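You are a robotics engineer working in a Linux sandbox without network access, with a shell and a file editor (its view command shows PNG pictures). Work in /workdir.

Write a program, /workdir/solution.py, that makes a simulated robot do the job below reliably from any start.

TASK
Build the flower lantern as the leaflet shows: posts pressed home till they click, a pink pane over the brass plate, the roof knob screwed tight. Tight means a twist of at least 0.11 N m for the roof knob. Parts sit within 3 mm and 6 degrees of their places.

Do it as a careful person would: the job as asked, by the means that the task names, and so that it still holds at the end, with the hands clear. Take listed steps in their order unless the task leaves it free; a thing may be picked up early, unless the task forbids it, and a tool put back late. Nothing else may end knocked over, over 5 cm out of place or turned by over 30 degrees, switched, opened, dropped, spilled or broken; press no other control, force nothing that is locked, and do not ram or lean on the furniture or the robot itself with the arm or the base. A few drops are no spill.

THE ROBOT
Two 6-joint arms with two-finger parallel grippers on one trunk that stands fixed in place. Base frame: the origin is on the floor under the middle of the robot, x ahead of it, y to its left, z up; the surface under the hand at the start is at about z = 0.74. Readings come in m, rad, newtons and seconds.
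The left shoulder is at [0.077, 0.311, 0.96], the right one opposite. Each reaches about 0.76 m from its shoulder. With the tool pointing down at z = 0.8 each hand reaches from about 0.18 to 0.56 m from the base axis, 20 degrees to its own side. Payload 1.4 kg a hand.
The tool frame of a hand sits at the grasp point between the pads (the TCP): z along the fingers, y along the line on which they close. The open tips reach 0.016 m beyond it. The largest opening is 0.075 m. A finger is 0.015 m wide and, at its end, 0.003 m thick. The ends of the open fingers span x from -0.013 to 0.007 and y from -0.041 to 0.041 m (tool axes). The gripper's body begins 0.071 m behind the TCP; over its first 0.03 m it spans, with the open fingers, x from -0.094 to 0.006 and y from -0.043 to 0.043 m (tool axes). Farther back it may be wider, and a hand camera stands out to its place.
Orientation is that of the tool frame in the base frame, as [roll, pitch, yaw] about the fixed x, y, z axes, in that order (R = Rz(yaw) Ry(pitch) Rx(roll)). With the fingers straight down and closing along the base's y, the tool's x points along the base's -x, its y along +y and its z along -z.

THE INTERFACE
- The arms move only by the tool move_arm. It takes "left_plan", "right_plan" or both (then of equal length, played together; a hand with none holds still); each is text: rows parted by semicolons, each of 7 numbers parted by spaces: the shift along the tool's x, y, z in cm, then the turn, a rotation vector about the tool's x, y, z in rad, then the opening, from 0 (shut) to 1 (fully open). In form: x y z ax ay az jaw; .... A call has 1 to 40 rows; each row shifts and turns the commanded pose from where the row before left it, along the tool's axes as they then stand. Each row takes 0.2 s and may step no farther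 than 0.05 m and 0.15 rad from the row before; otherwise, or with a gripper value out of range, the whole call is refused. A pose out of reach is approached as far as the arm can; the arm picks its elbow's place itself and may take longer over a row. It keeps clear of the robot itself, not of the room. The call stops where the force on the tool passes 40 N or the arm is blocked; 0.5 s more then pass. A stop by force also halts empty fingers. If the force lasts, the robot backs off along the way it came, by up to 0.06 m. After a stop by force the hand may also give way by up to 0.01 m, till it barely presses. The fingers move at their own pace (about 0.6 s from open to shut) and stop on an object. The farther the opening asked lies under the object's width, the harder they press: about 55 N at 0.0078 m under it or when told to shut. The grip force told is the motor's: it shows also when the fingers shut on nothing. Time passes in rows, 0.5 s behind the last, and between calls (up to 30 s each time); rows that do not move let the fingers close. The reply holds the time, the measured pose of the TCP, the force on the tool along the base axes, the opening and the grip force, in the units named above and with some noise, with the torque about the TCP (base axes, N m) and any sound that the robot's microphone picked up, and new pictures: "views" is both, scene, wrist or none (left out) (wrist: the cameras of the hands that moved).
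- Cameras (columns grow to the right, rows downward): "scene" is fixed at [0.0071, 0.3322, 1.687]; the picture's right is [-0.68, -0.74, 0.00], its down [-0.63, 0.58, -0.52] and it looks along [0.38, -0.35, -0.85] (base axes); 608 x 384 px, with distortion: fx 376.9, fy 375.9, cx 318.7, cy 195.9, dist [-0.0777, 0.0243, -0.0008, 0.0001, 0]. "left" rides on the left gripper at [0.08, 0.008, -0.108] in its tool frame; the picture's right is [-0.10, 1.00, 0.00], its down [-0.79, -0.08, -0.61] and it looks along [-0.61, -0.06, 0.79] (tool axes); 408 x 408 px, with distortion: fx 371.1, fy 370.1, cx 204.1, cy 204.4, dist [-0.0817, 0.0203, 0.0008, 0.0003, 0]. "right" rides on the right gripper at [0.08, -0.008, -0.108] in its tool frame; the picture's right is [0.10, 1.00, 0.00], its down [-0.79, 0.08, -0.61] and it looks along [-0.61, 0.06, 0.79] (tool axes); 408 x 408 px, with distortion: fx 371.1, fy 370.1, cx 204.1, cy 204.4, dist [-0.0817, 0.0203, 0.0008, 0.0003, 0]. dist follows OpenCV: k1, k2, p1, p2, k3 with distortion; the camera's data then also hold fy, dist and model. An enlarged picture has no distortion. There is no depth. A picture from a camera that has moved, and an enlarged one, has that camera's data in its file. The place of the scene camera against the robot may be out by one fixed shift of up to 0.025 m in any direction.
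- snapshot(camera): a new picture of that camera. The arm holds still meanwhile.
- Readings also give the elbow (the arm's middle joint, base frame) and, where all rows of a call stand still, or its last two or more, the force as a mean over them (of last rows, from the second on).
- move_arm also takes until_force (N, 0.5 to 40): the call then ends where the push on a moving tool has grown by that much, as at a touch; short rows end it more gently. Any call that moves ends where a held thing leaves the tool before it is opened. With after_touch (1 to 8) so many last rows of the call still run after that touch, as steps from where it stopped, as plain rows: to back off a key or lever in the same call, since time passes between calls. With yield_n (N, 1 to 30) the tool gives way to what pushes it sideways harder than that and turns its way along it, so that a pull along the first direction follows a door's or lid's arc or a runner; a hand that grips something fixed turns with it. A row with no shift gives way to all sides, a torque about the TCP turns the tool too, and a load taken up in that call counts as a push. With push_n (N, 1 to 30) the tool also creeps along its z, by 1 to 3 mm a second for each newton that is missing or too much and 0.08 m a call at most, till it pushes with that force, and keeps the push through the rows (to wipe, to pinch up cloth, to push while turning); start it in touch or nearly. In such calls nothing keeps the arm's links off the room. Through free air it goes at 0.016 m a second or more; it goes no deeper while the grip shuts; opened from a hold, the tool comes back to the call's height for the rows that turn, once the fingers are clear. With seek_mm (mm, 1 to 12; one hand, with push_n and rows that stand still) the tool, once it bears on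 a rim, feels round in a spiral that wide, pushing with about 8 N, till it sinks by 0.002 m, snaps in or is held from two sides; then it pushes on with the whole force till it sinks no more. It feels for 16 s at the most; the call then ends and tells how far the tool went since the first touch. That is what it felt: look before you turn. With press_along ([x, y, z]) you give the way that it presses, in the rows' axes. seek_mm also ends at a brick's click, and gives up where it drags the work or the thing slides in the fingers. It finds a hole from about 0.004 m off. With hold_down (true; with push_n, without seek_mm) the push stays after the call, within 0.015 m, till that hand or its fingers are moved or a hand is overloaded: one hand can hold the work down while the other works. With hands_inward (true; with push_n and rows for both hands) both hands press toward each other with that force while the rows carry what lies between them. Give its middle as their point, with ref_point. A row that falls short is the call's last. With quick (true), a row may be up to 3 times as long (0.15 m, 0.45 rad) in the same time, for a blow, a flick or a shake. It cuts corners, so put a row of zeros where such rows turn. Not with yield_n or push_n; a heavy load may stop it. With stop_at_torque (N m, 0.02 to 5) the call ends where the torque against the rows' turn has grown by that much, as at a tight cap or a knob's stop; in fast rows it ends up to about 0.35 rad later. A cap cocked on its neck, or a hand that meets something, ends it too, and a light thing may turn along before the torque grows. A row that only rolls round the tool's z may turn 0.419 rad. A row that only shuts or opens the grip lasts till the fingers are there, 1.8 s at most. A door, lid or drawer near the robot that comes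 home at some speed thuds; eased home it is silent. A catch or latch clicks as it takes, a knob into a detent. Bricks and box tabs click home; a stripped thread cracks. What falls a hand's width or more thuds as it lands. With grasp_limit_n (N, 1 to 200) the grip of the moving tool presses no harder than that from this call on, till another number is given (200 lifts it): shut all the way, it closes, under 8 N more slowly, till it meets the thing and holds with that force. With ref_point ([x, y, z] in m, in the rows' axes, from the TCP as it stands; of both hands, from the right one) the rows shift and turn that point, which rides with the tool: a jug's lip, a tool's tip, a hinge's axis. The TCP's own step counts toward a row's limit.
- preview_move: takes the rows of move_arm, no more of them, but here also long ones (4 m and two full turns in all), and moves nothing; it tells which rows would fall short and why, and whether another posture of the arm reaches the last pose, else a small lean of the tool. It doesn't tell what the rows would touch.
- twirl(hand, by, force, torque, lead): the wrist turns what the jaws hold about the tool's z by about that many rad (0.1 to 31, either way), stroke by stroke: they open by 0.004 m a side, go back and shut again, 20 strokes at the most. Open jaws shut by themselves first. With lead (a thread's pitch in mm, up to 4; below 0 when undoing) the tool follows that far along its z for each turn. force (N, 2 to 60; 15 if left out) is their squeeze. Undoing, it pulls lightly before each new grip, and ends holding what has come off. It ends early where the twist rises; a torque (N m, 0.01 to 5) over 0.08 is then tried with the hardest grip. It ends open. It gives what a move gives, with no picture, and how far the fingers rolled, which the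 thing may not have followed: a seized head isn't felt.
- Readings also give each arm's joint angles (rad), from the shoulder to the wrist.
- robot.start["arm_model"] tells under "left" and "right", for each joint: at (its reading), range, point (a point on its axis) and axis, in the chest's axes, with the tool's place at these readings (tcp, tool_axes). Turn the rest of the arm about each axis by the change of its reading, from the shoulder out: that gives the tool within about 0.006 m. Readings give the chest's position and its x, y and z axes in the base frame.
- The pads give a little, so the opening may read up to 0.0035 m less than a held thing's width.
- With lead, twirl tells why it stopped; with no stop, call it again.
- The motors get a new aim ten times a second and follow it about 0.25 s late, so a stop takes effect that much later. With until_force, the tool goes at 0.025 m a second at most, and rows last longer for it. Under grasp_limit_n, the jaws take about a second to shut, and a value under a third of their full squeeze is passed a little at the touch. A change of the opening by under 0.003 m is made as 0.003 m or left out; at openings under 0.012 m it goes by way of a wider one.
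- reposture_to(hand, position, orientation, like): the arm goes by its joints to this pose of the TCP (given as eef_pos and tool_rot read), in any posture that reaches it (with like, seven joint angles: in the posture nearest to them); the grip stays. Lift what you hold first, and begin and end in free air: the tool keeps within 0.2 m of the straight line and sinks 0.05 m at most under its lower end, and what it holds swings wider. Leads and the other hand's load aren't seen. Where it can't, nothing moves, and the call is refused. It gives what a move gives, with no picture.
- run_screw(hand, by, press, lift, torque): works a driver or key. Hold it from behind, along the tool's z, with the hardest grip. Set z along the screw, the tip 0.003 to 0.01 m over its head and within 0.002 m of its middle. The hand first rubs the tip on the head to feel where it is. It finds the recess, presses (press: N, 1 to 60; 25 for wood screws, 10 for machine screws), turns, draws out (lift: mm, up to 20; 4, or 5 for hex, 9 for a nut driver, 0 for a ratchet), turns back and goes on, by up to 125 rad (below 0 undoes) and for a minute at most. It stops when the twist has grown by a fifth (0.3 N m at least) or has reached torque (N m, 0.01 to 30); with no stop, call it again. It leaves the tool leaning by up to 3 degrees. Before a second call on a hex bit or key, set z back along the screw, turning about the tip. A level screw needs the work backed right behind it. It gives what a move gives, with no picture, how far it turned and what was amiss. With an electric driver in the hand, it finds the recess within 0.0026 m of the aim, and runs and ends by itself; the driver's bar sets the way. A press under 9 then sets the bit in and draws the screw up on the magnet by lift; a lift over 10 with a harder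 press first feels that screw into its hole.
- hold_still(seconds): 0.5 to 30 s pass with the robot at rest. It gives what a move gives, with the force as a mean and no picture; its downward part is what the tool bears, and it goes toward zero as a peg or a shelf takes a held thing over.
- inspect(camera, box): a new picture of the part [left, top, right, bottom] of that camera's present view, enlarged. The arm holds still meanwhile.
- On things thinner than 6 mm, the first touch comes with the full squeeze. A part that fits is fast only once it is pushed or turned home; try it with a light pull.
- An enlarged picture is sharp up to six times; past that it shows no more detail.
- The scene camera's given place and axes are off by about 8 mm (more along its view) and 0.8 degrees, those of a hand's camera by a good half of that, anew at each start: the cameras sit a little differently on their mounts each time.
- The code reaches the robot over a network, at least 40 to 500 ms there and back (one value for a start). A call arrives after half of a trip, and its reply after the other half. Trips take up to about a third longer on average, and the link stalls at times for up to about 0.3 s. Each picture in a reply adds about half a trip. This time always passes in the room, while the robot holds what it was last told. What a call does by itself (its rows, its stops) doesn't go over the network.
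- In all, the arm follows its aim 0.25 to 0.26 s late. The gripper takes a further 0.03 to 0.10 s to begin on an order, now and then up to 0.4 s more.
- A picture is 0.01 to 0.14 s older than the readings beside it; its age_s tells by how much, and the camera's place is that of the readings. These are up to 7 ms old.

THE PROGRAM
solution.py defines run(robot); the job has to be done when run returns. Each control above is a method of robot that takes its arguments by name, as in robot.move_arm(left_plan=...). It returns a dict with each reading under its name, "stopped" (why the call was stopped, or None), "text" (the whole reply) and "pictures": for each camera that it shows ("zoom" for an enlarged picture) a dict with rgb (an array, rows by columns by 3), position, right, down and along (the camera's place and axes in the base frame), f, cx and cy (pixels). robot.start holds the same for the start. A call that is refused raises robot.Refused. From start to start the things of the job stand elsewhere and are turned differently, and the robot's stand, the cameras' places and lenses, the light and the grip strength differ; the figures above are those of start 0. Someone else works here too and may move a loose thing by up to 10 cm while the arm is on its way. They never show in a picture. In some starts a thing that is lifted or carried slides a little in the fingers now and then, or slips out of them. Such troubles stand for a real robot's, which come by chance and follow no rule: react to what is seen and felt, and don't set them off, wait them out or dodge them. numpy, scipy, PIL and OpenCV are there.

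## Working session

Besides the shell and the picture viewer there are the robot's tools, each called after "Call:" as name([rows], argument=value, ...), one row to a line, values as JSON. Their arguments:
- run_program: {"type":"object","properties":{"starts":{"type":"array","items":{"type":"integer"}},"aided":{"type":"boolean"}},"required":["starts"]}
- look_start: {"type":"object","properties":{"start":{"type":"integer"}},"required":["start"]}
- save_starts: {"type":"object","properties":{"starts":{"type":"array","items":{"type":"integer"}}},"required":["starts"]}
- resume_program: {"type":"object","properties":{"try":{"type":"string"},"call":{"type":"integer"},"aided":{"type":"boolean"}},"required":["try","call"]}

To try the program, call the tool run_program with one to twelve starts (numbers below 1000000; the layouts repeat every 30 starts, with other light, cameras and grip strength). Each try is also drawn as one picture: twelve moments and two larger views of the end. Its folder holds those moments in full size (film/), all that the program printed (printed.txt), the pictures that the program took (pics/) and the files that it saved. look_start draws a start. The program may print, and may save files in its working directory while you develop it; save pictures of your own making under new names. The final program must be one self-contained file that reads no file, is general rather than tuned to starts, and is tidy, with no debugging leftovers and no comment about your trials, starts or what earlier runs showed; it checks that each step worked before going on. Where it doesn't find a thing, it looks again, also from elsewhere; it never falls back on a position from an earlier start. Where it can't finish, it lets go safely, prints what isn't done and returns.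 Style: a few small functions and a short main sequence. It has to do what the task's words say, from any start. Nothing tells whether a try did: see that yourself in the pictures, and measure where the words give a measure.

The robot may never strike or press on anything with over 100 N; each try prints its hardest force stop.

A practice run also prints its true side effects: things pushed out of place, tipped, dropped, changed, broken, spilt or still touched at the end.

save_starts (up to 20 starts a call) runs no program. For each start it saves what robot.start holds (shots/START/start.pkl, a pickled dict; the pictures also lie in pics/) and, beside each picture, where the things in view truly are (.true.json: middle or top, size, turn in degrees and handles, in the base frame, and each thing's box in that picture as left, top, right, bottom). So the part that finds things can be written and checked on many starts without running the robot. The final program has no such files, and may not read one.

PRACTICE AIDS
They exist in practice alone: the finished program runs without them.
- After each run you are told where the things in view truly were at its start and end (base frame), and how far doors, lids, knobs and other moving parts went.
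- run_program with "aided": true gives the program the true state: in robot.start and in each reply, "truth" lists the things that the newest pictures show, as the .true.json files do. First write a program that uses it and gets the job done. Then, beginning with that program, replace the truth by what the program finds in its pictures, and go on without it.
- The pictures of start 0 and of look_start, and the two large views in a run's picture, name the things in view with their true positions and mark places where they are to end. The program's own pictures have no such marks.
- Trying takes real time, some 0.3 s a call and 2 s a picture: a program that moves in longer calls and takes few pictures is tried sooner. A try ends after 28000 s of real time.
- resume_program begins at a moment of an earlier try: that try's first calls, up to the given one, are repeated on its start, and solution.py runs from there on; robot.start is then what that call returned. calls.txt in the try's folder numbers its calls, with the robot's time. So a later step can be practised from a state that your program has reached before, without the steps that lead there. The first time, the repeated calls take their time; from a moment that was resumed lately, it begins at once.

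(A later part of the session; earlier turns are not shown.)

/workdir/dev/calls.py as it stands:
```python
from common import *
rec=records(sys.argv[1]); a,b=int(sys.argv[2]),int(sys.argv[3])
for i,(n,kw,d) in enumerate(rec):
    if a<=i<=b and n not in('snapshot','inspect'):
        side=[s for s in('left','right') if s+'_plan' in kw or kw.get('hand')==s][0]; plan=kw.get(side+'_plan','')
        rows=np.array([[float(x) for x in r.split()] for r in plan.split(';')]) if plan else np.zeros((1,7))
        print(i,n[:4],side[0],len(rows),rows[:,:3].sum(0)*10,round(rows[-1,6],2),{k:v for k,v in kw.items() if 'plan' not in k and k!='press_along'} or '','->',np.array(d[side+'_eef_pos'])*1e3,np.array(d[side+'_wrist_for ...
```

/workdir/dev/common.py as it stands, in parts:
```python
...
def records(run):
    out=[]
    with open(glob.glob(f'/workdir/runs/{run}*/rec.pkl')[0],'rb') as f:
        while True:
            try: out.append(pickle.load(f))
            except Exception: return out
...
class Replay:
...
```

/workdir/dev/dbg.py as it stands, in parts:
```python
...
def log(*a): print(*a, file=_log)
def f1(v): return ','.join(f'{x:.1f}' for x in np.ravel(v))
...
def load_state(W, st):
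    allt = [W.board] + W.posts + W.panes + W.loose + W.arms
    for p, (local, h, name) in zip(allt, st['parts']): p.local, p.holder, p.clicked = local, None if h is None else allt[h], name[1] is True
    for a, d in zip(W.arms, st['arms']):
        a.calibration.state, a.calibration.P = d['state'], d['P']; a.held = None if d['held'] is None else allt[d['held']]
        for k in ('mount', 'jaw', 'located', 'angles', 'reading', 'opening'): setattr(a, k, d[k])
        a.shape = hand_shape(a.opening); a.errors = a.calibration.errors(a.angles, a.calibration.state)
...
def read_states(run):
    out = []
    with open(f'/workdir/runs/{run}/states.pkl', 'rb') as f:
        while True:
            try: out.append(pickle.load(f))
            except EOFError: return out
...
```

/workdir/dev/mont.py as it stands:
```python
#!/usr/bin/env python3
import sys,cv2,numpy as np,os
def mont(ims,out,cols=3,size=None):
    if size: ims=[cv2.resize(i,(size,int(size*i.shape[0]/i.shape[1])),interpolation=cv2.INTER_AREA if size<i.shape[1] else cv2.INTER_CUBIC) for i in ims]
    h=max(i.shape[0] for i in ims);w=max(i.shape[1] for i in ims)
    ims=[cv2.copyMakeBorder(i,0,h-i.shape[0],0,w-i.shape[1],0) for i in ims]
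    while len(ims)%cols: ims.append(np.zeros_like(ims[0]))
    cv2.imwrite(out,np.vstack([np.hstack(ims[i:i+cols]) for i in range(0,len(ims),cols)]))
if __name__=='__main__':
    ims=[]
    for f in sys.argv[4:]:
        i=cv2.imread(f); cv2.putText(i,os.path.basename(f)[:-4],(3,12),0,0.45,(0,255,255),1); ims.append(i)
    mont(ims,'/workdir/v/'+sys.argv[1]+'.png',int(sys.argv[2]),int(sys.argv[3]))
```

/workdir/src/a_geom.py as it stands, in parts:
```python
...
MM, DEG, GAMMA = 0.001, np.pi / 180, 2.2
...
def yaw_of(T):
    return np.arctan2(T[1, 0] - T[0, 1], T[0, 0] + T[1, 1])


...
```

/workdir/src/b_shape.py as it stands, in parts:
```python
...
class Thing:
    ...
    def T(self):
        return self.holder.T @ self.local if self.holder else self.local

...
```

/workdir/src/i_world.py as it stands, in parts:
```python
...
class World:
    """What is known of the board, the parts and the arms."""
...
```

View /workdir/v/a.png

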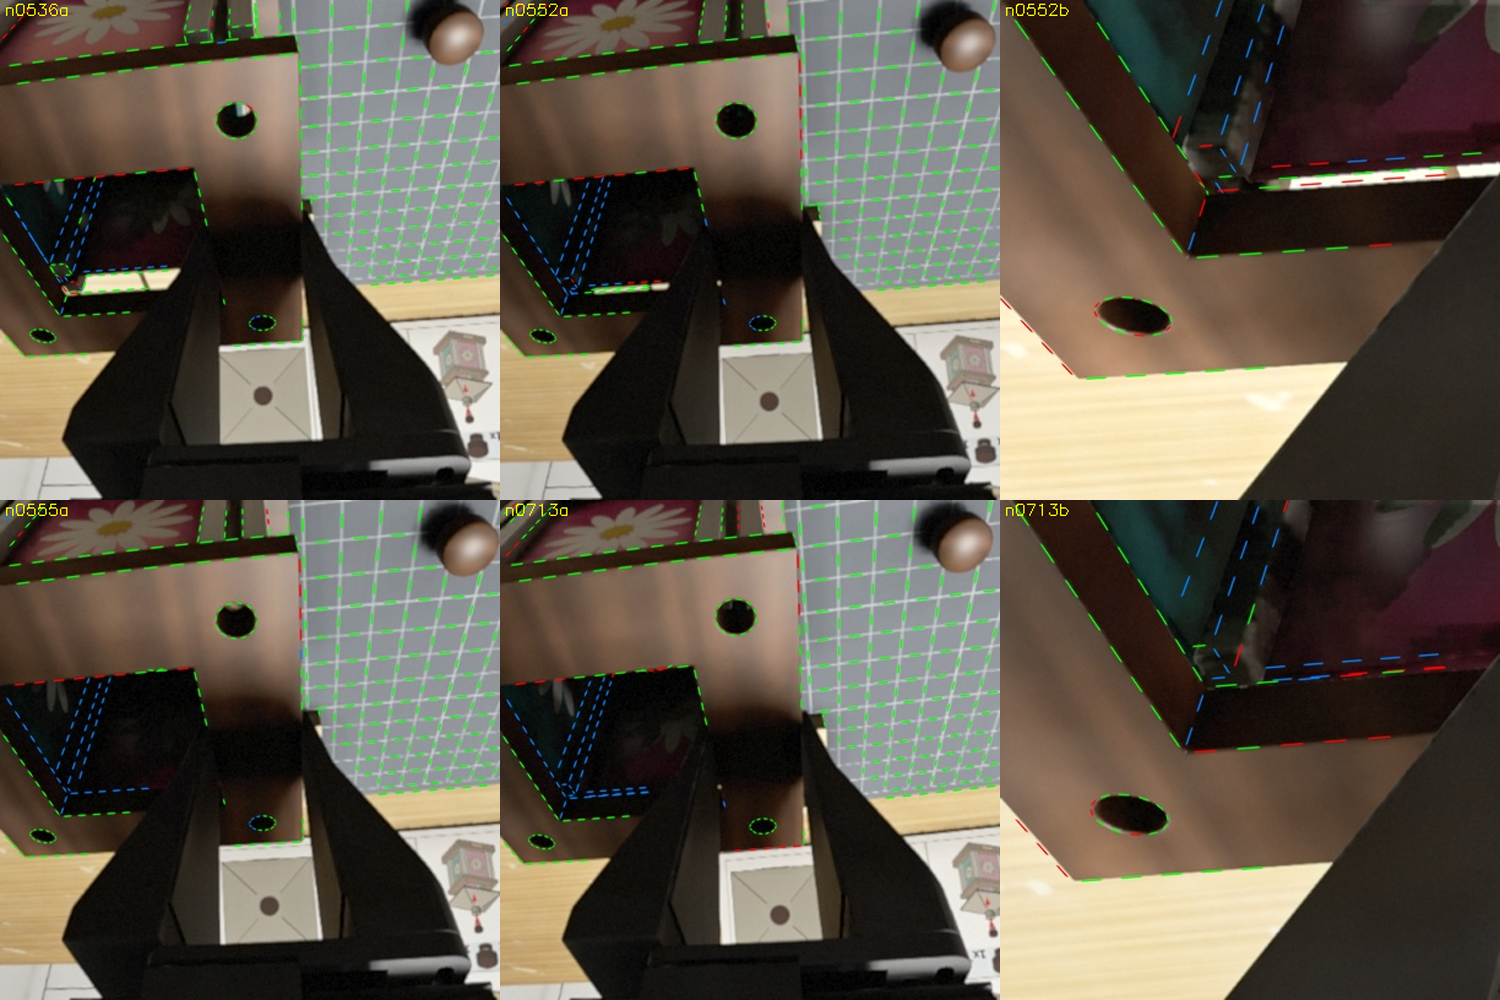

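```bash
cd /workdir/dev && cat > t34.py <<'E'
"""t34.py RUN a b names...: estimate against truth at checkpoints (board frame)"""
from common import *
run=os.path.basename(glob.glob(f'/workdir/runs/{sys.argv[1]}*')[0]); a,b=int(sys.argv[2]),int(sys.argv[3]); names=sys.argv[4:]
rec=records(run); R=Replay(run); W=World(R)
def tr(r):
    c=r.get('truth'); return [] if not c else c['things'] if isinstance(c,dict) else c
t0={t['name'].split()[-1]:t for t in tr(rec[0][2])}
if a==0: print(tr(rec[0][2])[:3])
for n,tag,st in read_states(run):
    if a<=n<=b and tag=='look':
        load_state(W,st); out=[]
        r=next((rec[k][2] for k in (n,n+1) if k<len(rec) and tr(rec[k][2])),{})
        for t in tr(r):
            k=t['name'].split()[-1]
            if k in names: out.append(f"{k} true {f1(np.array(t['centre'])/MM)} y{t.get('turn')} t{t.get('tilt')}")
        for p in W.loose:
            if p.name in names: out.append(f"est {p.name} {f1(p.T[:3,3]/MM)} y{yaw_of(p.T)/DEG:.1f}")
        print(n,' | '.join(out))
E
python3 t34.py 036_start62 0 0; python3 t34.py 036_start62 480 720 base frame | cut -c1-220
```

```text
[{'name': 'candle cup', 'centre': [0.462, 0.228, 0.758], 'size': [0.044, 0.044, 0.02], 'yaw': 154.0, 'tilt': 0, 'foot_top_z': [0.748, 0.768]}, {'name': 'battery candle', 'centre': [0.316, 0.151, 0.778], 'size': [0.036, 0.036, 0.061], 'yaw': 46.0, 'tilt': 0, 'foot_top_z': [0.748, 0.809]}, {'name': 'flower pane', 'centre': [0.536, -0.052, 0.797], 'size': [0.076, 0.003, 0.098], 'yaw': 0.0, 'tilt': 2, 'foot_top_z': [0.748, 0.846]}]
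483 frame true 439.0,407.0,753.0 yNone t0 | base true 369.0,-115.0,763.0 yNone t0 | est base -123.4,-214.4,0.1 y0.1 | est frame -54.0,306.9,-0.1 y-37.4
485 frame true 439.0,407.0,753.0 yNone t0 | base true 369.0,-115.0,763.0 yNone t0 | est base -123.3,-214.9,0.1 y0.1 | est frame -54.0,306.9,-0.1 y-37.4
490 frame true 439.0,407.0,753.0 yNone t0 | base true 369.0,-115.0,763.0 yNone t0 | est base -123.3,-214.9,0.1 y0.1 | est frame -54.0,306.9,-0.1 y-37.4
494 frame true 439.0,407.0,753.0 yNone t0 | base true 369.0,-115.0,763.0 yNone t0 | est base -123.3,-214.9,0.1 y0.1 | est frame -54.0,306.9,-0.1 y-37.4
499 frame true 439.0,407.0,753.0 yNone t0 | base true 369.0,-115.0,763.0 yNone t0 | est base -123.7,-214.4,0.1 y-0.1 | est frame -54.0,306.9,-0.1 y-37.4
505 frame true 439.0,407.0,753.0 yNone t0 | base true 369.0,-115.0,763.0 yNone t0 | est base -123.5,-214.2,0.1 y-0.2 | est frame -54.0,306.9,-0.1 y-37.4
509 frame true 439.0,407.0,753.0 yNone t0 | base true 369.0,-115.0,763.0 yNone t0 | est base -123.6,-214.3,0.1 y-0.2 | est frame -54.0,306.9,-0.1 y-37.4
513 frame true 439.0,407.0,753.0 yNone t0 | base true 369.0,-115.0,763.0 yNone t0 | est base -123.5,-214.5,0.1 y-0.1 | est frame -54.0,306.9,-0.1 y-37.4
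517 frame true 439.0,407.0,753.0 yNone t0 | base true 369.0,-115.0,763.0 yNone t0 | est base -123.5,-214.3,0.1 y-0.2 | est frame -54.0,306.9,-0.1 y-37.4
520 frame true 439.0,407.0,753.0 yNone t0 | base true 369.0,-115.0,763.0 yNone t0 | est base -123.4,-214.3,0.1 y-0.2 | est frame -54.0,306.9,-0.1 y-37.4
524 frame true 439.0,407.0,753.0 yNone t0 | base true 369.0,-115.0,763.0 yNone t0 | est base -123.4,-214.2,0.1 y-0.3 | est frame -54.0,306.9,-0.1 y-37.4
527 frame true 439.0,407.0,753.0 yNone t0 | base true 369.0,-115.0,763.0 yNone t0 | est base -123.6,-214.3,0.1 y-0.2 | est frame -54.0,306.9,-0.1 y-37.4
532 frame true 440.0,406.0,754.0 yNone t0 | base true 369.0,-115.0,763.0 yNone t0 | est base -123.6,-214.3,0.1 y-0.2 | est frame -54.1,306.9,0.1 y-37.2
536 frame true 371.0,-111.0,895.0 yNone t0 | base true 369.0,-115.0,763.0 yNone t0 | est base -123.6,-214.3,0.1 y-0.2 | est frame -121.4,-211.5,141.8 y-90.4
539 frame true 370.0,-113.0,888.0 yNone t0 | base true 369.0,-115.0,763.0 yNone t0 | est base -123.8,-214.4,0.1 y-0.4 | est frame -123.8,-214.0,134.8 y-90.4
549 frame true 368.0,-115.0,886.0 yNone t0 | base true 369.0,-115.0,763.0 yNone t0 | est base -124.1,-214.9,0.1 y-0.7 | est frame -124.5,-214.4,133.8 y-90.5
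552 frame true 369.0,-116.0,889.0 yNone t0 | base true 369.0,-115.0,763.0 yNone t0 | est base -124.2,-215.3,0.1 y-1.1 | est frame -124.6,-215.1,135.4 y-90.9
555 frame true 369.0,-116.0,884.0 yNone t0 | base true 369.0,-115.0,763.0 yNone t0 | est base -124.1,-215.1,0.1 y-0.9 | est frame -124.3,-215.4,130.1 y-90.8
560 frame true 370.0,-117.0,886.0 yNone t0 | base true 369.0,-115.0,763.0 yNone t0 | est base -124.1,-215.0,0.1 y-1.0 | est frame -123.4,-215.2,134.3 y-91.2
563 frame true 370.0,-117.0,885.0 yNone t1 | base true 369.0,-115.0,763.0 yNone t0 | est base -124.0,-215.3,0.1 y-1.2 | est frame -123.3,-216.0,131.5 y-91.1
573 frame true 368.0,-116.0,888.0 yNone t0 | base true 369.0,-115.0,763.0 yNone t0 | est base -124.1,-215.4,0.1 y-1.3 | est frame -124.2,-215.2,135.2 y-91.4
578 frame true 370.0,-115.0,889.0 yNone t0 | base true 369.0,-115.0,763.0 yNone t0 | est base -124.1,-215.5,0.1 y-1.4 | est frame -124.0,-215.2,135.6 y-91.5
581 frame true 370.0,-115.0,888.0 yNone t0 | base true 369.0,-115.0,763.0 yNone t0 | est base -124.1,-215.7,0.1 y-1.5 | est frame -124.2,-215.3,134.8 y-91.5
584 frame true 369.0,-115.0,884.0 yNone t0 | base true 369.0,-115.0,763.0 yNone t0 | est base -124.2,-215.8,0.1 y-1.4 | est frame -123.6,-214.3,130.6 y-91.0
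589 frame true 370.0,-115.0,888.0 yNone t0 | base true 370.0,-115.0,763.0 yNone t0 | est base -124.2,-215.7,0.1 y-1.5 | est frame -124.5,-215.9,134.8 y-91.4
596 frame true 369.0,-116.0,887.0 yNone t0 | base true 369.0,-115.0,763.0 yNone t0 | est base -124.0,-215.8,0.1 y-1.4 | est frame -124.2,-215.5,133.9 y-91.5
607 frame true 369.0,-115.0,885.0 yNone t0 | base true 369.0,-115.0,763.0 yNone t0 | est base -123.9,-216.1,0.1 y-1.7 | est frame -124.6,-215.3,133.0 y-91.8
618 frame true 369.0,-116.0,889.0 yNone t0 | base true 369.0,-115.0,763.0 yNone t0 | est base -124.0,-216.5,0.1 y-2.1 | est frame -124.1,-215.7,135.7 y-92.1
621 frame true 369.0,-116.0,885.0 yNone t0 | base true 369.0,-115.0,763.0 yNone t0 | est base -123.8,-216.2,0.1 y-1.8 | est frame -124.3,-215.6,131.8 y-92.1
630 frame true 369.0,-117.0,889.0 yNone t0 | base true 370.0,-115.0,763.0 yNone t0 | est base -124.0,-216.3,0.1 y-2.0 | est frame -123.6,-216.4,135.5 y-92.2
633 frame true 369.0,-115.0,884.0 yNone t0 | base true 370.0,-115.0,763.0 yNone t0 | est base -123.8,-216.2,0.1 y-1.9 | est frame -124.4,-215.5,130.5 y-91.7
637 frame true 371.0,-117.0,888.0 yNone t0 | base true 370.0,-115.0,763.0 yNone t0 | est base -123.8,-216.3,0.1 y-1.7 | est frame -123.2,-216.9,134.7 y-91.6
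648 frame true 368.0,-116.0,886.0 yNone t1 | base true 370.0,-115.0,763.0 yNone t0 | est base -124.0,-216.2,0.1 y-1.8 | est frame -124.5,-215.2,133.5 y-91.8
652 frame true 370.0,-117.0,887.0 yNone t0 | base true 370.0,-115.0,763.0 yNone t0 | est base -123.9,-216.4,0.1 y-2.0 | est frame -124.2,-216.6,134.3 y-92.0
655 frame true 369.0,-117.0,885.0 yNone t1 | base true 370.0,-115.0,763.0 yNone t0 | est base -123.8,-216.4,0.1 y-2.1 | est frame -124.0,-216.4,131.5 y-92.0
667 frame true 369.0,-117.0,889.0 yNone t0 | base true 370.0,-115.0,763.0 yNone t0 | est base -124.2,-216.7,0.1 y-2.5 | est frame -124.2,-216.8,134.8 y-92.6
671 frame true 369.0,-117.0,888.0 yNone t0 | base true 370.0,-115.0,763.0 yNone t0 | est base -123.9,-216.5,0.1 y-2.2 | est frame -123.1,-216.1,134.4 y-92.3
677 frame true 368.0,-116.0,889.0 yNone t0 | base true 370.0,-115.0,763.0 yNone t0 | est base -123.9,-216.1,0.1 y-1.9 | est frame -124.2,-215.5,135.2 y-91.8
687 frame true 370.0,-116.0,886.0 yNone t0 | base true 370.0,-115.0,763.0 yNone t0 | est base -123.6,-216.2,0.1 y-1.9 | est frame -122.9,-215.6,133.5 y-91.9
690 frame true 370.0,-117.0,885.0 yNone t0 | base true 370.0,-115.0,763.0 yNone t0 | est base -124.0,-216.3,0.1 y-2.1 | est frame -123.6,-216.3,131.3 y-92.0
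700 frame true 369.0,-117.0,889.0 yNone t0 | base true 370.0,-115.0,763.0 yNone t0 | est base -124.7,-216.5,0.1 y-2.5 | est frame -124.5,-216.5,135.4 y-92.6
707 frame true 370.0,-117.0,889.0 yNone t0 | base true 370.0,-115.0,763.0 yNone t0 | est base -124.5,-216.8,0.1 y-2.5 | est frame -124.2,-217.2,135.6 y-92.4
713 frame true 369.0,-117.0,888.0 yNone t0 | base true 370.0,-115.0,763.0 yNone t0 | est base -124.8,-216.6,0.1 y-2.4 | est frame -124.3,-216.0,134.6 y-92.4
716 frame true 368.0,-116.0,886.0 yNone t0 | base true 370.0,-115.0,763.0 yNone t0 | est base -125.1,-216.2,0.1 y-2.2 | est frame -125.5,-216.5,131.9 y-92.5
```

```bash
cd /workdir/dev && cat > tries.py <<'E'
"""tries.py RUNGLOB...: pushes needed to enter, per placement"""
import sys,glob,re
for g in sys.argv[1:]:
  for f in sorted(glob.glob(f'/workdir/runs/{g}*/log.txt')):
    out=[];name=None;n=0;al=0
    for l in open(f):
        if l.startswith('== '): name=l.split()[1][:4];n=0
        if l.startswith('##### knob'): name='KNOB';n=0
        if l.startswith('  aligned'): n+=1
        if l.startswith('  entered'): out.append(f'{name}{n if n>1 else ""}');n=0
    if n: out.append(f'{name}{n}!')
    print(f.split('/')[-2],' '.join(out))
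E
python3 tries.py 02[6-9] 03; ./lg 036_start73 'n0207' 40 200
```

```text
026_start23 
027_start23 fram2 roof
028_start23 
029_start23 
030_start23 fram roof roof1!
031_start23 fram roof roof1!
032_start23 fram roof roof1!
033_start30 
033_start31 
033_start32 
033_start33 
033_start35 
033_start40 
033_start43 
033_start48 
033_start49 
033_start52 
034_start70 
034_start79 
035_start61 cup cand post post2 post post pane pane pane pane fram roof KNOB
035_start66 cup cand post post post2 post pane pane pane pane fram roof KNOB
036_start100 cup cand post post post post pane pane pane pane
036_start109 cup cand2 post post post post pane pane
036_start60 cup cand post post post post3 pane pane pane pane fram2 roof KNOB
036_start62 cup cand post post post2 post pane pane pane pane
036_start63 
036_start65 cup cand post4 post2 post post pane pane
036_start72 
036_start73 cup cand post
036_start74 cup cand post post post post pane pane pane pane fram roof KNOB
036_start82 cup cand post post post post pane pane pane pane fram roof KNOB
036_start87 cup3 cand post post post post2 pane pane pane pane fram roof
036_start88 
```

```bash
cd /workdir/dev && ./lg 036_start73 'n018' 50 190; cat t33.py; python3 calls.py 036_start73 196 222 | cut -c1-200
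```

```text
  n0184 watch l board 207/210  1.1,.2,.7,0,.2,0 | base 50/53 0,0,0,0,0,0 | post 72/80 0,0,0,0,0,0
  n0187 watch l board 214/216  0,.2,-.1,0,0,-.1 | base 50/55 .1,.1,0,0,0,-.1 | post 70/80 0,.1,0,0,0,0
  aligned .1,.4,13.1,.1,0,0 4.5,-5.3,-.5
  pushed 5 -.3,.5,.5,.1,.1,.1 7.3,-8.2,3.5
  n0190 watch l board 178/178  0,-.1,-.3,.1,0,0 | base 25/31 -.1,-.1,0,0,0,.1 | post 40/46 0,0,0,0,0,0
  entered -.3,.3,.8,.1,.1,-.1 7.3,-8.2,3.5
  pushed 5 -.6,-.1,-.8,.1,0,-.1 -3.2,4.1,5.2
  sunk -.6,-.1,-.8,.1,0,-.1 -3.2,4.1,5.2
  n0195 release l board 198/208  -.6,-1.2,1.2,0,.1,.1 | base 35/45 -.1,.4,0,0,0,0
  settled post .85 2.6,-.3,.3,-.1,0,-.4
  FINAL post 2.6,-.2,0,0,0,-.5
  chose right  tilt 15.0 0,-2.3,59.3 headings -.3,.1
  n0198 pick r board 286/297  .4,0,-.8,-.1,0,0
  settled post .92 -2.2,1.6,.1,.1,.1,.6
  n0203 pick r board 173/175  .6,.6,-.3,-.1,.1,-.1 | post 38/39 -.1,1.0,0,0,.2,.9
  picked True .0192 2.1,-.5,-.4,.6,.4,.7
    c206 move_arm {'push_n': 8} heard: snap
  pushed 8 .3,2.4,-2.2,.2,.4,1.0 2.7,2.5,12.3
  n0209 release r board 259/269  .3,-.8,-.1,0,.1,.1 | base 72/86 -.2,-.3,0,0,0,-.2
  settled post .90 .3,-2.4,1.3,-.2,-.3,-.7
== post c 210 t 365.2
  chose left  tilt 10.0 -1.6,0,73.0 headings 0,-90.1
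  n0212 pick l board 30/95 ADRIFT 0,0,0,0,0,0
  settled post .43 4.2,4.5,0,1.9,.2,.2
  FIND post c 213 Lost('the post is not where it was')
    c215 move_arm {} stopped in row 5 (left hand): the force on the tool passed its limit at 40 N (the readings are from after the stop); the commanded pose is now the measured one
  n0216 look_round l board 54/249 ADRIFT 0,0,0,0,0,0
  n0218 look_round l board 206/207  -.5,-.7,.1,.2,-.1,-.1
  n0220 look_round l board 196/201  -.2,-.5,.1,.1,0,-.1
  n0222 look_round l board 344/347  0,-.4,-.1,.1,0,0
  n0224 look_round l board 348/354  -.5,.5,-.4,0,-.1,-.1
  n0226 look_round l board 398/414  -.3,.3,.1,-.1,-.1,.1
  n0228 look_round l board 325/330  -.1,1.0,.5,-.2,.2,-.1
  n0231 look_round r board 316/328  -.4,.7,-.3,-.1,-.2,-.1
  n0233 look_round r board 216/226  -.2,-.1,.1,0,-.1,.2
  n0235 look_round r board 220/248  0,.2,.2,-.1,0,.1
  n0237 look_round r board 326/347  -.1,.5,.1,-.1,0,.1
  n0239 look_round r board 346/365  -.3,.3,-.4,-.1,-.1,-.1
  n0241 look_round r board 452/469  -.5,.1,.2,0,-.1,-.1
  n0243 look_round r board 401/410  -.6,0,-.1,0,-.2,0
  located post lead .18 14 on None -69.6,-346.1,8.2 lean 92.0 yaw -29.0
  n0246 look_round l board 231/238  1.4,.9,.6,-.1,.3,-.1
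  n0248 look_round l board 202/208  -1.0,-.6,.1,.1,-.2,-.1
  n0250 look_round l board 355/362  -.3,-.2,.1,0,0,.1
  n0252 look_round l board 370/383  -.4,.7,-.3,-.1,0,0
  n0255 look_round r board 285/293  .7,.2,-.3,0,.1,-.1
  n0257 look_round r board 225/239  -.1,-.2,-.8,0,-.1,.1
  n0259 look_round r board 180/197  -.5,-.6,-.1,.1,-.2,.1
  n0261 look_round r board 360/378  -.6,.6,.3,-.1,-.1,-.1
  n0263 look_round r board 316/331  -.6,.1,-.2,-.1,-.1,0
from common import *
for call in (145,212,216,218):
    W,R=offline('036_start73',call); arm=W.arms[0]; pic=unpack(R.rec[R.n+1][2])['pictures']['left']
    v=View(pic,arm.mount,arm); T0=arm.local; ok=W.place_over_grid(arm,v,np.diag(spread(20,4)**2))
    fit=Fit({arm:spread(10,3)},W.things()).refine([v],W.things(),(6,3,2))
    q,_=arm.joints.solve(inv(arm.calibration.robot_on_board)@arm.local); q0,_=arm.joints.solve(inv(arm.calibration.robot_on_board)@T0)
    T,pts,ax=arm.joints.forward(arm.angles+arm.errors); J=np.c_[np.cross(ax,T[:3,3]-pts),ax].T
    Rb=inv(arm.calibration.robot_on_board); a,b=Rb@T0,Rb@arm.local
    d=np.r_[b[:3,3]-a[:3,3],turn_vector(b[:3,:3]@a[:3,:3].T)]
    print(call,ok,fit.support(W.board),sd(inv(T0)@arm.local),'joints',np.linalg.solve(J,d)/DEG,arm.angles/DEG, 'tcp',b[:3,3])
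print(arm.joints.range/DEG)
197 move l 22 [ 400.37  244.81 -279.8 ] 0.48  -> [275.5 433.6 986.7] [-4.6 -3.6 -2.5] 0.0362  
198 move r 11 [-113.2   256.69  104.55] 0.48  -> [ 382.6 -158.6  907.9] [-1.4 -1.2  0. ] 0.0365  
200 move r 9 [-6.13 -3.49 90.01] 0.48  -> [ 414.2 -157.1  826.2] [-2.2 -0.9  1.8] 0.0365  
201 move r 2 [ 1.76 -0.86  2.94] 0.48  -> [ 414.2 -158.2  823.1] [-4.5 -1.5  1.2] 0.0365  
202 move r 2 [ 1.19 -0.08  0.9 ] 0.48  -> [ 412.6 -159.1  821.3] [1.3 2.1 1.2] 0.0365  
203 move r 1 [0. 0. 0.] 0.0  -> [ 412.5 -159.5  821. ] [4.1 2.5 1.8] 0.0192  
205 move r 2 [-0.03  0.07 -0.01] 0.0  -> [ 412.6 -159.5  821. ] [2.6 1.9 0.7] 0.0192  
206 move r 5 [0. 0. 0.] 0.0 {'push_n': 8} -> [ 412.  -159.6  818.7] [ 2.7  2.5 12.3] 0.0192  
207 move r 2 [-1.1   0.14 -3.64] 0.0  -> [ 412.1 -159.3  819.6] [-4.2 -1.1  0.7] 0.0192  
208 move r 1 [0. 0. 0.] 0.48  -> [ 412.1 -159.2  819.9] [ 0.  -0.4  0.2] 0.0362  
209 move r 8 [ -1.43   2.89 -80.22] 0.48  -> [ 392.5 -158.   896.3] [ 0.  -0.5 -2.9] 0.0362  
211 move r 12 [ 118.42 -259.23 -119.43] 0.48  -> [ 260.9 -421.7  987.6] [-2.8  1.7 -1.2] 0.0362  
212 move l 16 [-260.29 -320.17  133.84] 0.48  -> [542.5  98.7 898.5] [-9.2  3.3 -1.2] 0.0362  
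214 move l 1 [0. 0. 0.] 0.48  -> [543.6  98.  896.5] [-9.2  4.4 -2.2] 0.0362  
215 move l 5 [  1.82  -1.45 -39.69] 0.48  -> [563.1  88.4 934.2] [ 6.1 -1.7  0.8] 0.0362 stopped in row 5 (left hand): the force on the tool passed its limit at 40 N (the readings are from after the s
216 move l 8 [ 110.31 -113.03  -69.46] 1.0  -> [448.  -32.8 976. ] [-3.7  2.8 -3. ] 0.075  
218 move l 9 [ 24.31 226.23  -8.21] 1.0  -> [410.9 214.7 969.1] [ 8.3 -1.5  1.8] 0.075  
220 move l 4 [60.09 61.52  0.77] 1.0  -> [353.5 278.  969.5] [ 4.8 -0.5  2.1] 0.075  
222 move l 5 [ 66.2  -89.85 -14.96] 1.0  -> [282.5 190.9 980.7] [ 4.3 -0.6  1.6] 0.075  
```

```bash
cd /workdir/dev && python3 t33.py; python3 - <<'E'
from common import *
rec=records('036_start73')
for n in (145,211,212,214,215,216,218):
    d=rec[n][2]
    if 'left_opening' in d: print(n,np.array(d['left_eef_pos'])*1e3,np.array(d['left_tool_rot'])/DEG,np.array(d['left_joint angles'])/DEG,d['left_moment'],d['left_elbow'],d['time_s'])
print(rec[212][2]['text'][:900]); print(rec[212][1])
print(rec[0][2]['arm_model']['left'])
E
```

```text
145 False (61, 67) 0.5,0.7,-1.2,0.2,0.2,0.2 joints [-0.08 -0.26  0.22  0.11 -0.25 -0.21] [ 33.    39.42  75.69  33.52 105.02  26.59] tcp [0.5  0.05 0.88]
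212 True (143, 149) 33.5,11.4,26.5,-2.2,6.6,0.4 joints [-0.08 -5.27 17.7  -5.49 -0.4  -0.04] [22.17 60.91 30.71 72.59 93.51 19.19] tcp [0.49 0.12 0.86]
216 False (37, 251) -7.3,-1.6,-2.3,-0.5,1.3,-1.2 joints [ -0.62   8.39 -16.86   9.72  -0.6    0.69] [39.42 51.51 31.11 77.52 95.28 36.33] tcp [ 0.44 -0.02  0.97]
218 True (207, 208) -0.2,-0.7,0.5,0.2,-0.2,-0.1 joints [ 0.03 -0.19  0.36 -0.4  -0.13  0.12] [13.69 30.88 67.78 81.88 93.11 11.17] tcp [0.39 0.22 0.97]
[[-148.  173.]
 [ -88.  118.]
 [   2.  175.]
 [ -88.   88.]
 [   2.  178.]
 [-118.  118.]]
145 [514.5  33.5 889.1] [-177.5    34.38  178.59] [ 33.    39.42   0.    75.69  33.52 105.02  26.59] [-0.06, -0.02, -0.06] [0.2169, 0.1981, 1.1639] 273.3
211 [275.9 433.8 987.3] [176.93   5.9  176.3 ] [-26.87  -2.01   0.   104.28  71.1   89.73 -30.42] [0.0, 0.01, 0.02] [0.07, 0.3052, 1.224] 369.6
212 [542.5  98.7 898.5] [-177.96   16.1   177.79] [22.17 60.91  0.   30.71 72.59 93.51 19.19] [-0.03, -0.02, -0.04] [0.292, 0.205, 1.088] 373.9
214 [543.6  98.  896.5] [-177.9    16.21  177.79] [22.17 61.08  0.   30.83 72.08 93.51 19.19] [-0.07, -0.15, -0.05] [0.292, 0.205, 1.088] 375.7
215 [563.1  88.4 934.2] [-174.92   23.49  178.82] [22.29 58.61  0.   28.19 69.39 93.39 19.31] [0.01, -0.05, 0.01] [0.287, 0.207, 1.098] 377.7
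216 [448.  -32.8 976. ] [-172.     19.02  179.22] [39.42 51.51  0.   31.11 77.52 95.28 36.33] [-0.63, -0.68, -0.06] [0.2349, 0.1562, 1.1239] 380.3
218 [410.9 214.7 969.1] [176.93   0.   177.5 ] [13.69 30.88  0.   67.78 81.88 93.11 11.17] [-0.02, 0.0, 0.04] [0.211, 0.263, 1.1871] 383.8
time_s: 373.9
left_eef_pos: [0.5425, 0.0987, 0.8985]
left_tool_rot: [-3.106, 0.281, 3.103]
left_wrist_force: [-9.2, 3.3, -1.2]
left_moment: [-0.03, -0.02, -0.04]
left_opening: 0.0362
left_finger_force: 0.0
left_joint angles: [0.387, 1.063, 0.0, 0.536, 1.267, 1.632, 0.335]
left_elbow: [0.292, 0.205, 1.088]
right_eef_pos: [0.261, -0.4218, 0.9877]
right_tool_rot: [3.14, 0.046, -3.136]
right_wrist_force: [-2.7, 1.1, -1.5]
right_moment: [0.01, -0.04, -0.02]
right_opening: 0.0362
right_finger_force: 0.1
right_joint angles: [-0.475, -0.031, 0.0, 1.819, 1.314, 1.548, -0.48]
right_elbow: [0.0701, -0.305, 1.224]
left joints allow a turn about the tool's z of: [2.443, -1.745]
chest position: [-0.0001, -0.0, 0.9599]
chest axes: [[1.0, 0.0, 0.0], [0.0, 1.0, 0.0], [0.0, 0.0, 1.0]]
{'left_plan': '-1.83046 -2.14032 0.67342 0.00529 -0.01130 -0.00200 0.48000; -1.81839 -2.14032 0.70535 0.00529 -0.01130 -0.00200 0.48000; -1.80596 -2.14013 0.73715 0.00529 -0.01130 -0.00200 0.48000; -1.79317 -2.13974 0.76880 0.00529 -0.01130 -0.00200 0.48000; -1.78003 -2.13917 0.80030 0.00529 -0.01130 -0.00200 0.48000; -1.76653 -2.13840 0.83165 0.00529 -0.01130 -0.00200 0.48000; -1.75269 -2.13743 0.86283 0.00529 -0.01130 -0.00200 0.48000; -1.73849 -2.13628 0.89386 0.00529 -0.01130 -0.00200 0.48000; -1.72395 -2.13493 0.92471 0.00529 -0.01130 -0.00200 0.48000; -1.70906 -2.13339 0.95540 0.00529 -0.01130 -0.00200 0.48000; -1.69383 -2.13166 0.98590 0.00529 -0.01130 -0.00200 0.48000; -1.67826 -2.12973 1.01622 0.00529 -0.01130 -0.00200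 0.48000; -1.66235 -2.12762 1.04635 0.00529 -0.01130 -0.00200 0.48000; -1.64611 -2.12531 1.07628 0.00529 -0.01130 -0.00200 0.48000; -1.62953 -2.12281 1.10602 0.00529 -0.01130 -0.00200 0.48000; 0.00000 0.00000 0.00000 0.00000 0.00000 0.00000 0.48000'}
{'at': [0.5969, 0.37333, 0.0, 1.40935, 1.35071, 1.56312, 0.59184], 'range': [[-2.58309, 3.01942], [-1.53589, 2.05949], [0.0, 0.0], [0.03491, 3.05433], [-1.53589, 1.53589], [0.03491, 3.10669], [-2.05949, 2.05949]], 'point': [[0.06, 0.3, -0.0409], [0.0765, 0.2887, 0.0], [0.0765, 0.2887, 0.0], [0.1562, 0.2346, 0.2458], [0.3647, 0.0929, 0.2529], [0.3979, 0.0704, 0.1793], [0.3653, 0.0922, 0.1436]], 'axis': [[0.0, 0.0, -1.0], [0.5621, 0.8271, 0.0], [0.0, 0.0, 0.0], [0.5621, 0.8271, 0.0], [0.5621, 0.8271, 0.0], [0.8271, -0.5621, 0.0082], [-0.0025, 0.0109, 0.9999]], 'slides': [False, False, False, False, False, False, False], 'tcp': [0.3216, 0.091, 0.0125], 'tool_axes': [[-1.0, 0.0051, -0.0025], [0.0051, 0.9999, -0.0109], [0.0025, -0.0109, -0.9999]]}
```

```bash
cd /workdir/dev && cat > t35.py <<'E'
from common import *
import re
rows=[]
for f in sorted(glob.glob('/workdir/runs/03[3-6]*/log.txt')):
    run=f.split('/')[-2]; st={n:s for n,t,s in read_states(run) if t=='look'}
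    for l in open(f):
        m=re.match(r'  n(\d+) (\w+) (\w) board (\d+)/(\d+) (ADRIFT)? (\S+)',l)
        if m and int(m[1]) in st and int(m[1])>10:
            a=st[int(m[1])]['arms'][m[3]=='r']['angles']/DEG
            if a[2]<42 or m[6]: rows.append((a[2],run[-3:],m[1],m[2],m[3],m[4],m[5],m[6] or '',m[7],f1(a)))
for r in sorted(rows)[:70]: print(*r[1:])
E
python3 t35.py
```

```text
t63 0039 look_round l 68 126  -1.0,1.6,2.6,-0.4,-0.1,-0.1 39.8,60.6,25.3,76.4,101.3,41.6
100 0208 pick r 102 105  0.4,0.3,-0.1,0.1,-0.1,0.1 52.7,73.5,28.1,79.5,89.7,-100.6
109 0021 look_round l 247 263  0.9,0.5,0.7,-0.2,0.2,0.2 53.8,53.0,28.6,86.2,104.7,56.2
109 0152 watch l 186 192  -0.2,1.0,0.2,-0.1,0.1,0.1 49.2,67.8,28.6,58.5,70.2,-32.2
t82 0558 watch l 170 179  0.1,0.5,-0.2,0.0,0.2,0.0 55.4,60.0,28.9,78.8,106.1,53.4
t82 0078 look_round l 299 308  -0.0,0.3,0.1,-0.1,0.1,-0.1 54.7,52.6,29.1,85.5,105.2,52.7
t31 0036 look_round l 189 200  -0.2,-0.5,-0.8,0.1,-0.1,-0.0 24.5,59.4,29.5,85.3,91.0,25.4
t43 0018 look_round l 40 171 ADRIFT 0.0,0.0,0.0,0.0,0.0,0.0 40.5,52.7,29.7,77.0,96.5,37.2
t60 0021 look_round l 306 311  0.5,0.8,0.8,-0.2,0.2,-0.0 54.3,52.6,29.8,85.7,105.2,51.6
t62 0173 watch l 91 93  1.6,1.9,-0.4,-0.3,0.2,0.1 49.7,67.3,29.8,58.6,72.4,-36.8
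t43 0050 look_round r 139 156  0.8,-0.1,0.6,0.0,0.1,-0.1 22.3,58.7,30.4,83.9,89.9,22.2
t62 0707 watch l 146 146  -0.3,0.5,0.8,-0.1,0.0,0.0 49.1,60.0,30.6,84.2,97.3,45.7
t73 0212 pick l 30 95 ADRIFT 0.0,0.0,0.0,0.0,0.0,0.0 22.2,60.9,30.7,72.6,93.5,19.2
t82 0582 release l 179 185  -0.6,1.2,0.7,-0.2,0.1,-0.1 56.1,58.0,31.0,79.2,106.2,54.3
t73 0216 look_round l 54 249 ADRIFT 0.0,0.0,0.0,0.0,0.0,0.0 39.4,51.5,31.1,77.5,95.3,36.3
t60 0186 watch l 206 213  0.4,1.1,-0.6,-0.2,0.1,-0.0 49.0,67.8,31.2,57.5,69.3,-38.5
t65 0559 look_round l 168 181  0.0,0.7,0.0,-0.1,0.0,-0.1 59.7,56.9,31.2,76.6,96.4,30.2
t66 0188 release l 134 141  -1.2,-0.9,0.4,0.0,-0.1,0.2 51.7,59.5,31.2,81.7,81.6,-37.1
109 0166 watch l 200 208  -0.4,0.1,-0.1,-0.1,-0.0,0.0 49.4,67.0,31.7,56.6,70.1,-31.8
t60 0176 watch l 205 214  0.9,0.9,0.1,-0.2,0.1,-0.1 49.0,67.2,32.0,57.0,69.4,-38.4
t62 0700 watch l 146 146  -0.3,0.3,0.6,-0.1,-0.0,-0.0 49.1,59.3,32.0,83.4,97.4,45.5
t62 0713 watch l 146 146  0.3,0.0,0.2,-0.0,0.1,0.0 49.1,59.3,32.0,83.6,97.2,45.7
t62 0186 watch l 104 107  -0.3,-1.1,0.7,0.1,0.1,0.2 49.8,67.0,32.1,56.9,71.6,-36.5
t60 0170 watch l 202 211  1.7,2.2,-0.9,-0.4,0.3,0.0 48.6,66.1,32.2,57.6,69.0,-39.2
t62 0687 watch l 146 146  0.7,0.0,0.2,-0.0,0.1,0.1 48.9,59.4,32.2,83.3,97.6,46.1
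109 0450 look_round l 237 279  -0.1,0.4,0.2,-0.0,0.1,0.0 53.8,51.0,32.4,84.2,104.8,56.6
t60 0055 look_round l 302 306  0.3,0.2,0.4,-0.1,0.1,0.0 54.1,51.1,32.4,84.2,105.1,51.5
t62 0342 pick l 99 99  -0.1,0.2,-0.5,0.0,-0.1,-0.1 -14.0,60.7,32.5,77.0,89.5,-14.4
t62 0671 watch l 145 145  0.8,-0.5,-0.1,0.0,0.1,0.1 49.1,59.1,32.6,83.0,97.5,45.8
t87 0101 pick r 185 186  -1.0,-0.1,0.3,0.2,0.2,0.1 47.0,67.6,32.7,81.8,87.0,105.9
t82 0021 look_round l 298 306  0.4,0.6,0.0,-0.1,0.1,-0.0 54.4,50.9,32.8,83.6,105.2,52.6
t33 0035 look_round l 102 106  1.4,0.1,0.3,-0.1,0.2,0.3 41.5,57.8,33.0,68.5,105.6,42.6
t62 0196 watch l 105 108  0.1,0.0,-0.2,-0.1,0.1,0.1 49.8,66.5,33.1,56.3,72.0,-36.5
t72 0063 look_round l 286 297  0.4,0.8,1.1,-0.3,0.2,0.0 54.6,51.1,33.1,83.3,105.0,50.9
t60 0191 watch l 209 217  0.2,0.2,-0.3,-0.0,0.0,-0.0 49.0,66.6,33.2,56.2,69.1,-38.5
t62 0677 watch l 147 147  0.5,-0.3,0.3,0.0,0.0,0.2 49.0,58.6,33.4,82.8,97.4,46.3
t72 0021 look_round l 290 311  0.3,0.8,0.7,-0.2,0.2,-0.0 54.3,50.0,33.4,83.1,104.6,50.7
109 0416 look_round l 247 272  -0.0,0.1,-0.2,0.0,0.0,0.1 54.0,50.7,33.6,83.5,104.8,56.5
t48 0037 look_round l 162 162  2.2,-0.4,-0.4,0.0,0.3,-0.0 36.9,56.7,33.7,73.5,100.3,37.3
t82 0226 watch l 138 141  0.7,0.1,0.1,-0.1,0.1,-0.1 48.8,65.2,33.9,64.6,77.1,-39.6
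t62 0178 watch l 105 110  1.6,0.8,0.4,-0.2,0.3,-0.1 49.9,66.1,34.0,55.6,72.0,-36.3
t62 0667 watch l 146 146  0.0,0.2,-0.1,-0.0,-0.0,0.1 49.2,58.3,34.0,82.0,97.5,45.5
t62 0162 release l 90 100  -0.3,1.8,1.0,-0.3,0.3,-0.0 53.7,68.1,34.1,71.5,98.9,52.5
100 0077 watch l 117 122  1.6,0.5,1.0,-0.2,0.3,0.3 46.3,66.0,34.2,59.9,89.8,1.1
100 0216 pick r 101 104  0.4,0.2,0.0,0.0,-0.1,0.1 52.6,70.6,34.2,75.7,89.5,-100.3
109 0159 watch l 196 200  0.8,0.8,0.5,-0.1,0.2,-0.1 49.3,66.0,34.3,54.8,70.1,-31.6
t79 0021 look_round l 289 301  0.7,0.6,0.5,-0.2,0.2,0.1 54.1,50.0,34.3,83.8,105.4,56.8
t62 0630 watch l 147 147  0.2,0.2,0.2,-0.1,0.0,0.1 49.2,58.0,34.4,81.9,97.8,46.0
t62 0648 watch l 148 148  0.5,0.2,0.4,-0.0,0.1,0.0 49.2,58.2,34.4,82.2,97.8,46.3
t82 0561 watch l 178 186  0.9,0.9,0.7,-0.2,0.3,0.2 55.4,58.2,34.4,75.3,106.3,53.7
t62 0652 watch l 145 145  -0.1,0.3,0.4,-0.1,-0.0,-0.0 49.3,58.1,34.5,81.7,97.8,46.1
t62 0716 watch l 146 146  -0.2,0.5,0.1,-0.1,-0.0,-0.1 49.1,58.4,34.5,81.9,97.1,45.7
t82 0221 watch l 142 145  1.2,1.1,-0.5,-0.2,0.1,0.0 48.8,63.9,34.5,64.8,77.6,-40.0
t60 0043 look_round l 192 205  0.7,-0.6,-0.3,0.0,0.0,0.2 38.6,51.1,34.7,82.3,97.8,36.2
t62 0637 watch l 146 146  -0.1,0.4,0.4,-0.1,0.1,-0.1 49.3,58.0,34.7,81.5,97.8,46.5
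t61 0542 pick r 156 164  -1.5,-1.5,-0.3,0.1,-0.1,0.1 53.8,69.3,34.9,71.6,92.0,52.0
t72 0051 look_round l 186 200  0.7,-0.3,-0.5,0.0,0.1,0.1 38.7,50.4,34.9,81.5,97.7,35.3
t82 0575 watch l 167 183  0.4,0.4,-0.2,-0.1,0.0,0.0 55.3,57.9,35.0,74.7,106.3,53.8
100 0080 watch l 112 115  -0.5,-0.3,-0.6,-0.1,-0.1,0.1 46.2,66.2,35.1,58.6,89.7,1.1
t61 0021 look_round l 276 283  0.4,1.0,0.9,-0.3,0.1,0.0 54.8,49.6,35.1,81.9,105.0,54.3
t62 0690 watch l 144 144  -0.4,0.1,-0.3,-0.0,-0.1,-0.0 49.0,58.1,35.2,81.1,97.5,46.1
109 0169 watch l 164 170  0.2,0.6,-0.1,-0.1,-0.0,-0.1 49.4,66.6,35.3,53.6,70.1,-31.8
t62 0618 watch l 147 147  0.3,0.0,-0.0,-0.0,0.0,0.0 49.3,57.5,35.3,81.4,98.0,46.0
t65 0368 watch l 88 91  0.8,0.9,0.3,-0.2,0.2,0.0 58.3,64.2,35.4,65.4,75.7,-29.6
t30 0039 look_round r 181 185  1.7,-0.7,1.9,0.2,0.4,-0.1 25.2,55.9,35.5,83.1,90.5,26.4
t82 0230 watch l 136 139  0.1,-0.9,0.7,0.1,0.2,0.1 48.7,64.5,35.6,63.4,76.5,-40.1
t82 0236 watch l 143 144  -0.6,-0.5,-0.0,-0.0,0.0,0.1 48.6,64.2,35.7,63.3,76.5,-39.8
t60 0194 watch l 182 186  -0.1,0.4,-0.4,-0.1,-0.0,-0.0 49.1,66.7,35.9,53.6,69.1,-38.5
t62 0036 look_round r 290 302  0.3,-0.6,0.7,0.2,0.1,-0.2 54.8,49.0,36.2,80.5,104.4,54.9
t62 0149 watch l 34 34  0.1,1.6,1.8,-0.3,0.1,0.1 53.1,69.0,36.2,68.4,99.0,51.6
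```

```bash
cd /workdir/dev && ls ../runs/036_start73/n021* ../runs/033_start43/n001*; ./mont.py a 4 400 ../runs/036_start73/n0145a.jpg ../runs/036_start73/n0212a.jpg ../runs/036_start73/n0216a.jpg ../runs/033_start43/n0018a.jpg; grep -n 'ADRIFT' ../runs/03*/log.txt | cut -c1-120
```

```text
../runs/036_start73/n0212a.jpg
../runs/036_start73/n0216a.jpg
../runs/036_start73/n0218a.jpg
../runs/033_start30/log.txt:1:  n0004 find_board l board 0/0 ADRIFT 0.0,0.0,0.0,0.0,0.0,0.0
../runs/033_start31/log.txt:1:  n0004 find_board l board 0/0 ADRIFT 0.0,0.0,0.0,0.0,0.0,0.0
../runs/033_start32/log.txt:2:  n0007 find_board r board 0/0 ADRIFT 0.0,0.0,0.0,0.0,0.0,0.0
../runs/033_start40/log.txt:3:  n0013 find_board l board 0/0 ADRIFT 0.0,0.0,0.0,0.0,0.0,0.0
../runs/033_start40/log.txt:4:  n0016 find_board l board 0/0 ADRIFT 0.0,0.0,0.0,0.0,0.0,0.0
../runs/033_start43/log.txt:1:  n0004 find_board l board 0/0 ADRIFT 0.0,0.0,0.0,0.0,0.0,0.0
../runs/033_start43/log.txt:8:  n0018 look_round l board 40/171 ADRIFT 0.0,0.0,0.0,0.0,0.0,0.0
../runs/033_start43/log.txt:16:  n0037 look_round l board 47/183 ADRIFT 0.0,0.0,0.0,0.0,0.0,0.0
../runs/033_start48/log.txt:1:  n0004 find_board l board 0/0 ADRIFT 0.0,0.0,0.0,0.0,0.0,0.0
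../runs/033_start52/log.txt:1:  n0004 find_board l board 0/0 ADRIFT 0.0,0.0,0.0,0.0,0.0,0.0
../runs/036_start100/log.txt:481:  n0749 watch r board 0/0 ADRIFT -0.0,0.0,-0.0,0.0,-0.0,-0.0 | base 0/0 0.1,0.0,0.0,0.0
../runs/036_start100/log.txt:486:  n0770 watch r board 0/0 ADRIFT -0.2,-0.3,0.0,0.0,-0.0,0.0 | base 0/0 -0.3,0.3,0.0,0.0
../runs/036_start100/log.txt:488:  n0778 watch r board 0/0 ADRIFT -0.1,-0.1,-0.0,0.0,-0.0,0.0 | base 0/0 -0.1,0.1,-0.0,0
../runs/036_start109/log.txt:196:  n0299 watch l board 0/0 ADRIFT 0.0,-0.1,0.1,-0.0,0.1,0.0 | base 77/113 0.1,0.4,0.0,-0
../runs/036_start65/log.txt:332:  n0563 watch r board 0/0 ADRIFT 0.0,0.0,0.0,0.0,0.0,0.0 | base 0/0 0.0,0.0,0.0,0.0,0.0,
../runs/036_start73/log.txt:2:  n0004 find_board l board 0/0 ADRIFT 0.0,0.0,0.0,0.0,0.0,0.0
../runs/036_start73/log.txt:130:  n0212 pick l board 30/95 ADRIFT 0.0,0.0,0.0,0.0,0.0,0.0
../runs/036_start73/log.txt:134:  n0216 look_round l board 54/249 ADRIFT 0.0,0.0,0.0,0.0,0.0,0.0
../runs/036_start87/log.txt:321:  n0484 pick l board 0/0 ADRIFT -0.0,-0.2,-0.3,0.1,-0.0,0.0 | frame 113/123 0.9,0.1,-0.2ls: cannot access '../runs/033_start43/n001*': No such file or directory
[ WARN:0@0.010] global loadsave.cpp:275 findDecoder imread_('../runs/033_start43/n0018a.jpg'): can't open/read file: check file path/integrity
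Traceback (most recent call last):
  File "/workdir/dev/./mont.py", line 13, in <module>
    mont(ims,'/workdir/v/'+sys.argv[1]+'.png',int(sys.argv[2]),int(sys.argv[3]))
    ~~~~^^^^^^^^^^^^^^^^^^^^^^^^^^^^^^^^^^^^^^^^^^^^^^^^^^^^^^^^^^^^^^^^^^^^^^^^
  File "/workdir/dev/./mont.py", line 4, in mont
    if size: ims=[cv2.resize(i,(size,int(size*i.shape[0]/i.shape[1])),interpolation=cv2.INTER_AREA if size<i.shape[1] else cv2.INTER_CUBIC) for i in ims]
                                              ^^^^^^^
AttributeError: 'NoneType' object has no attribute 'shape'
```

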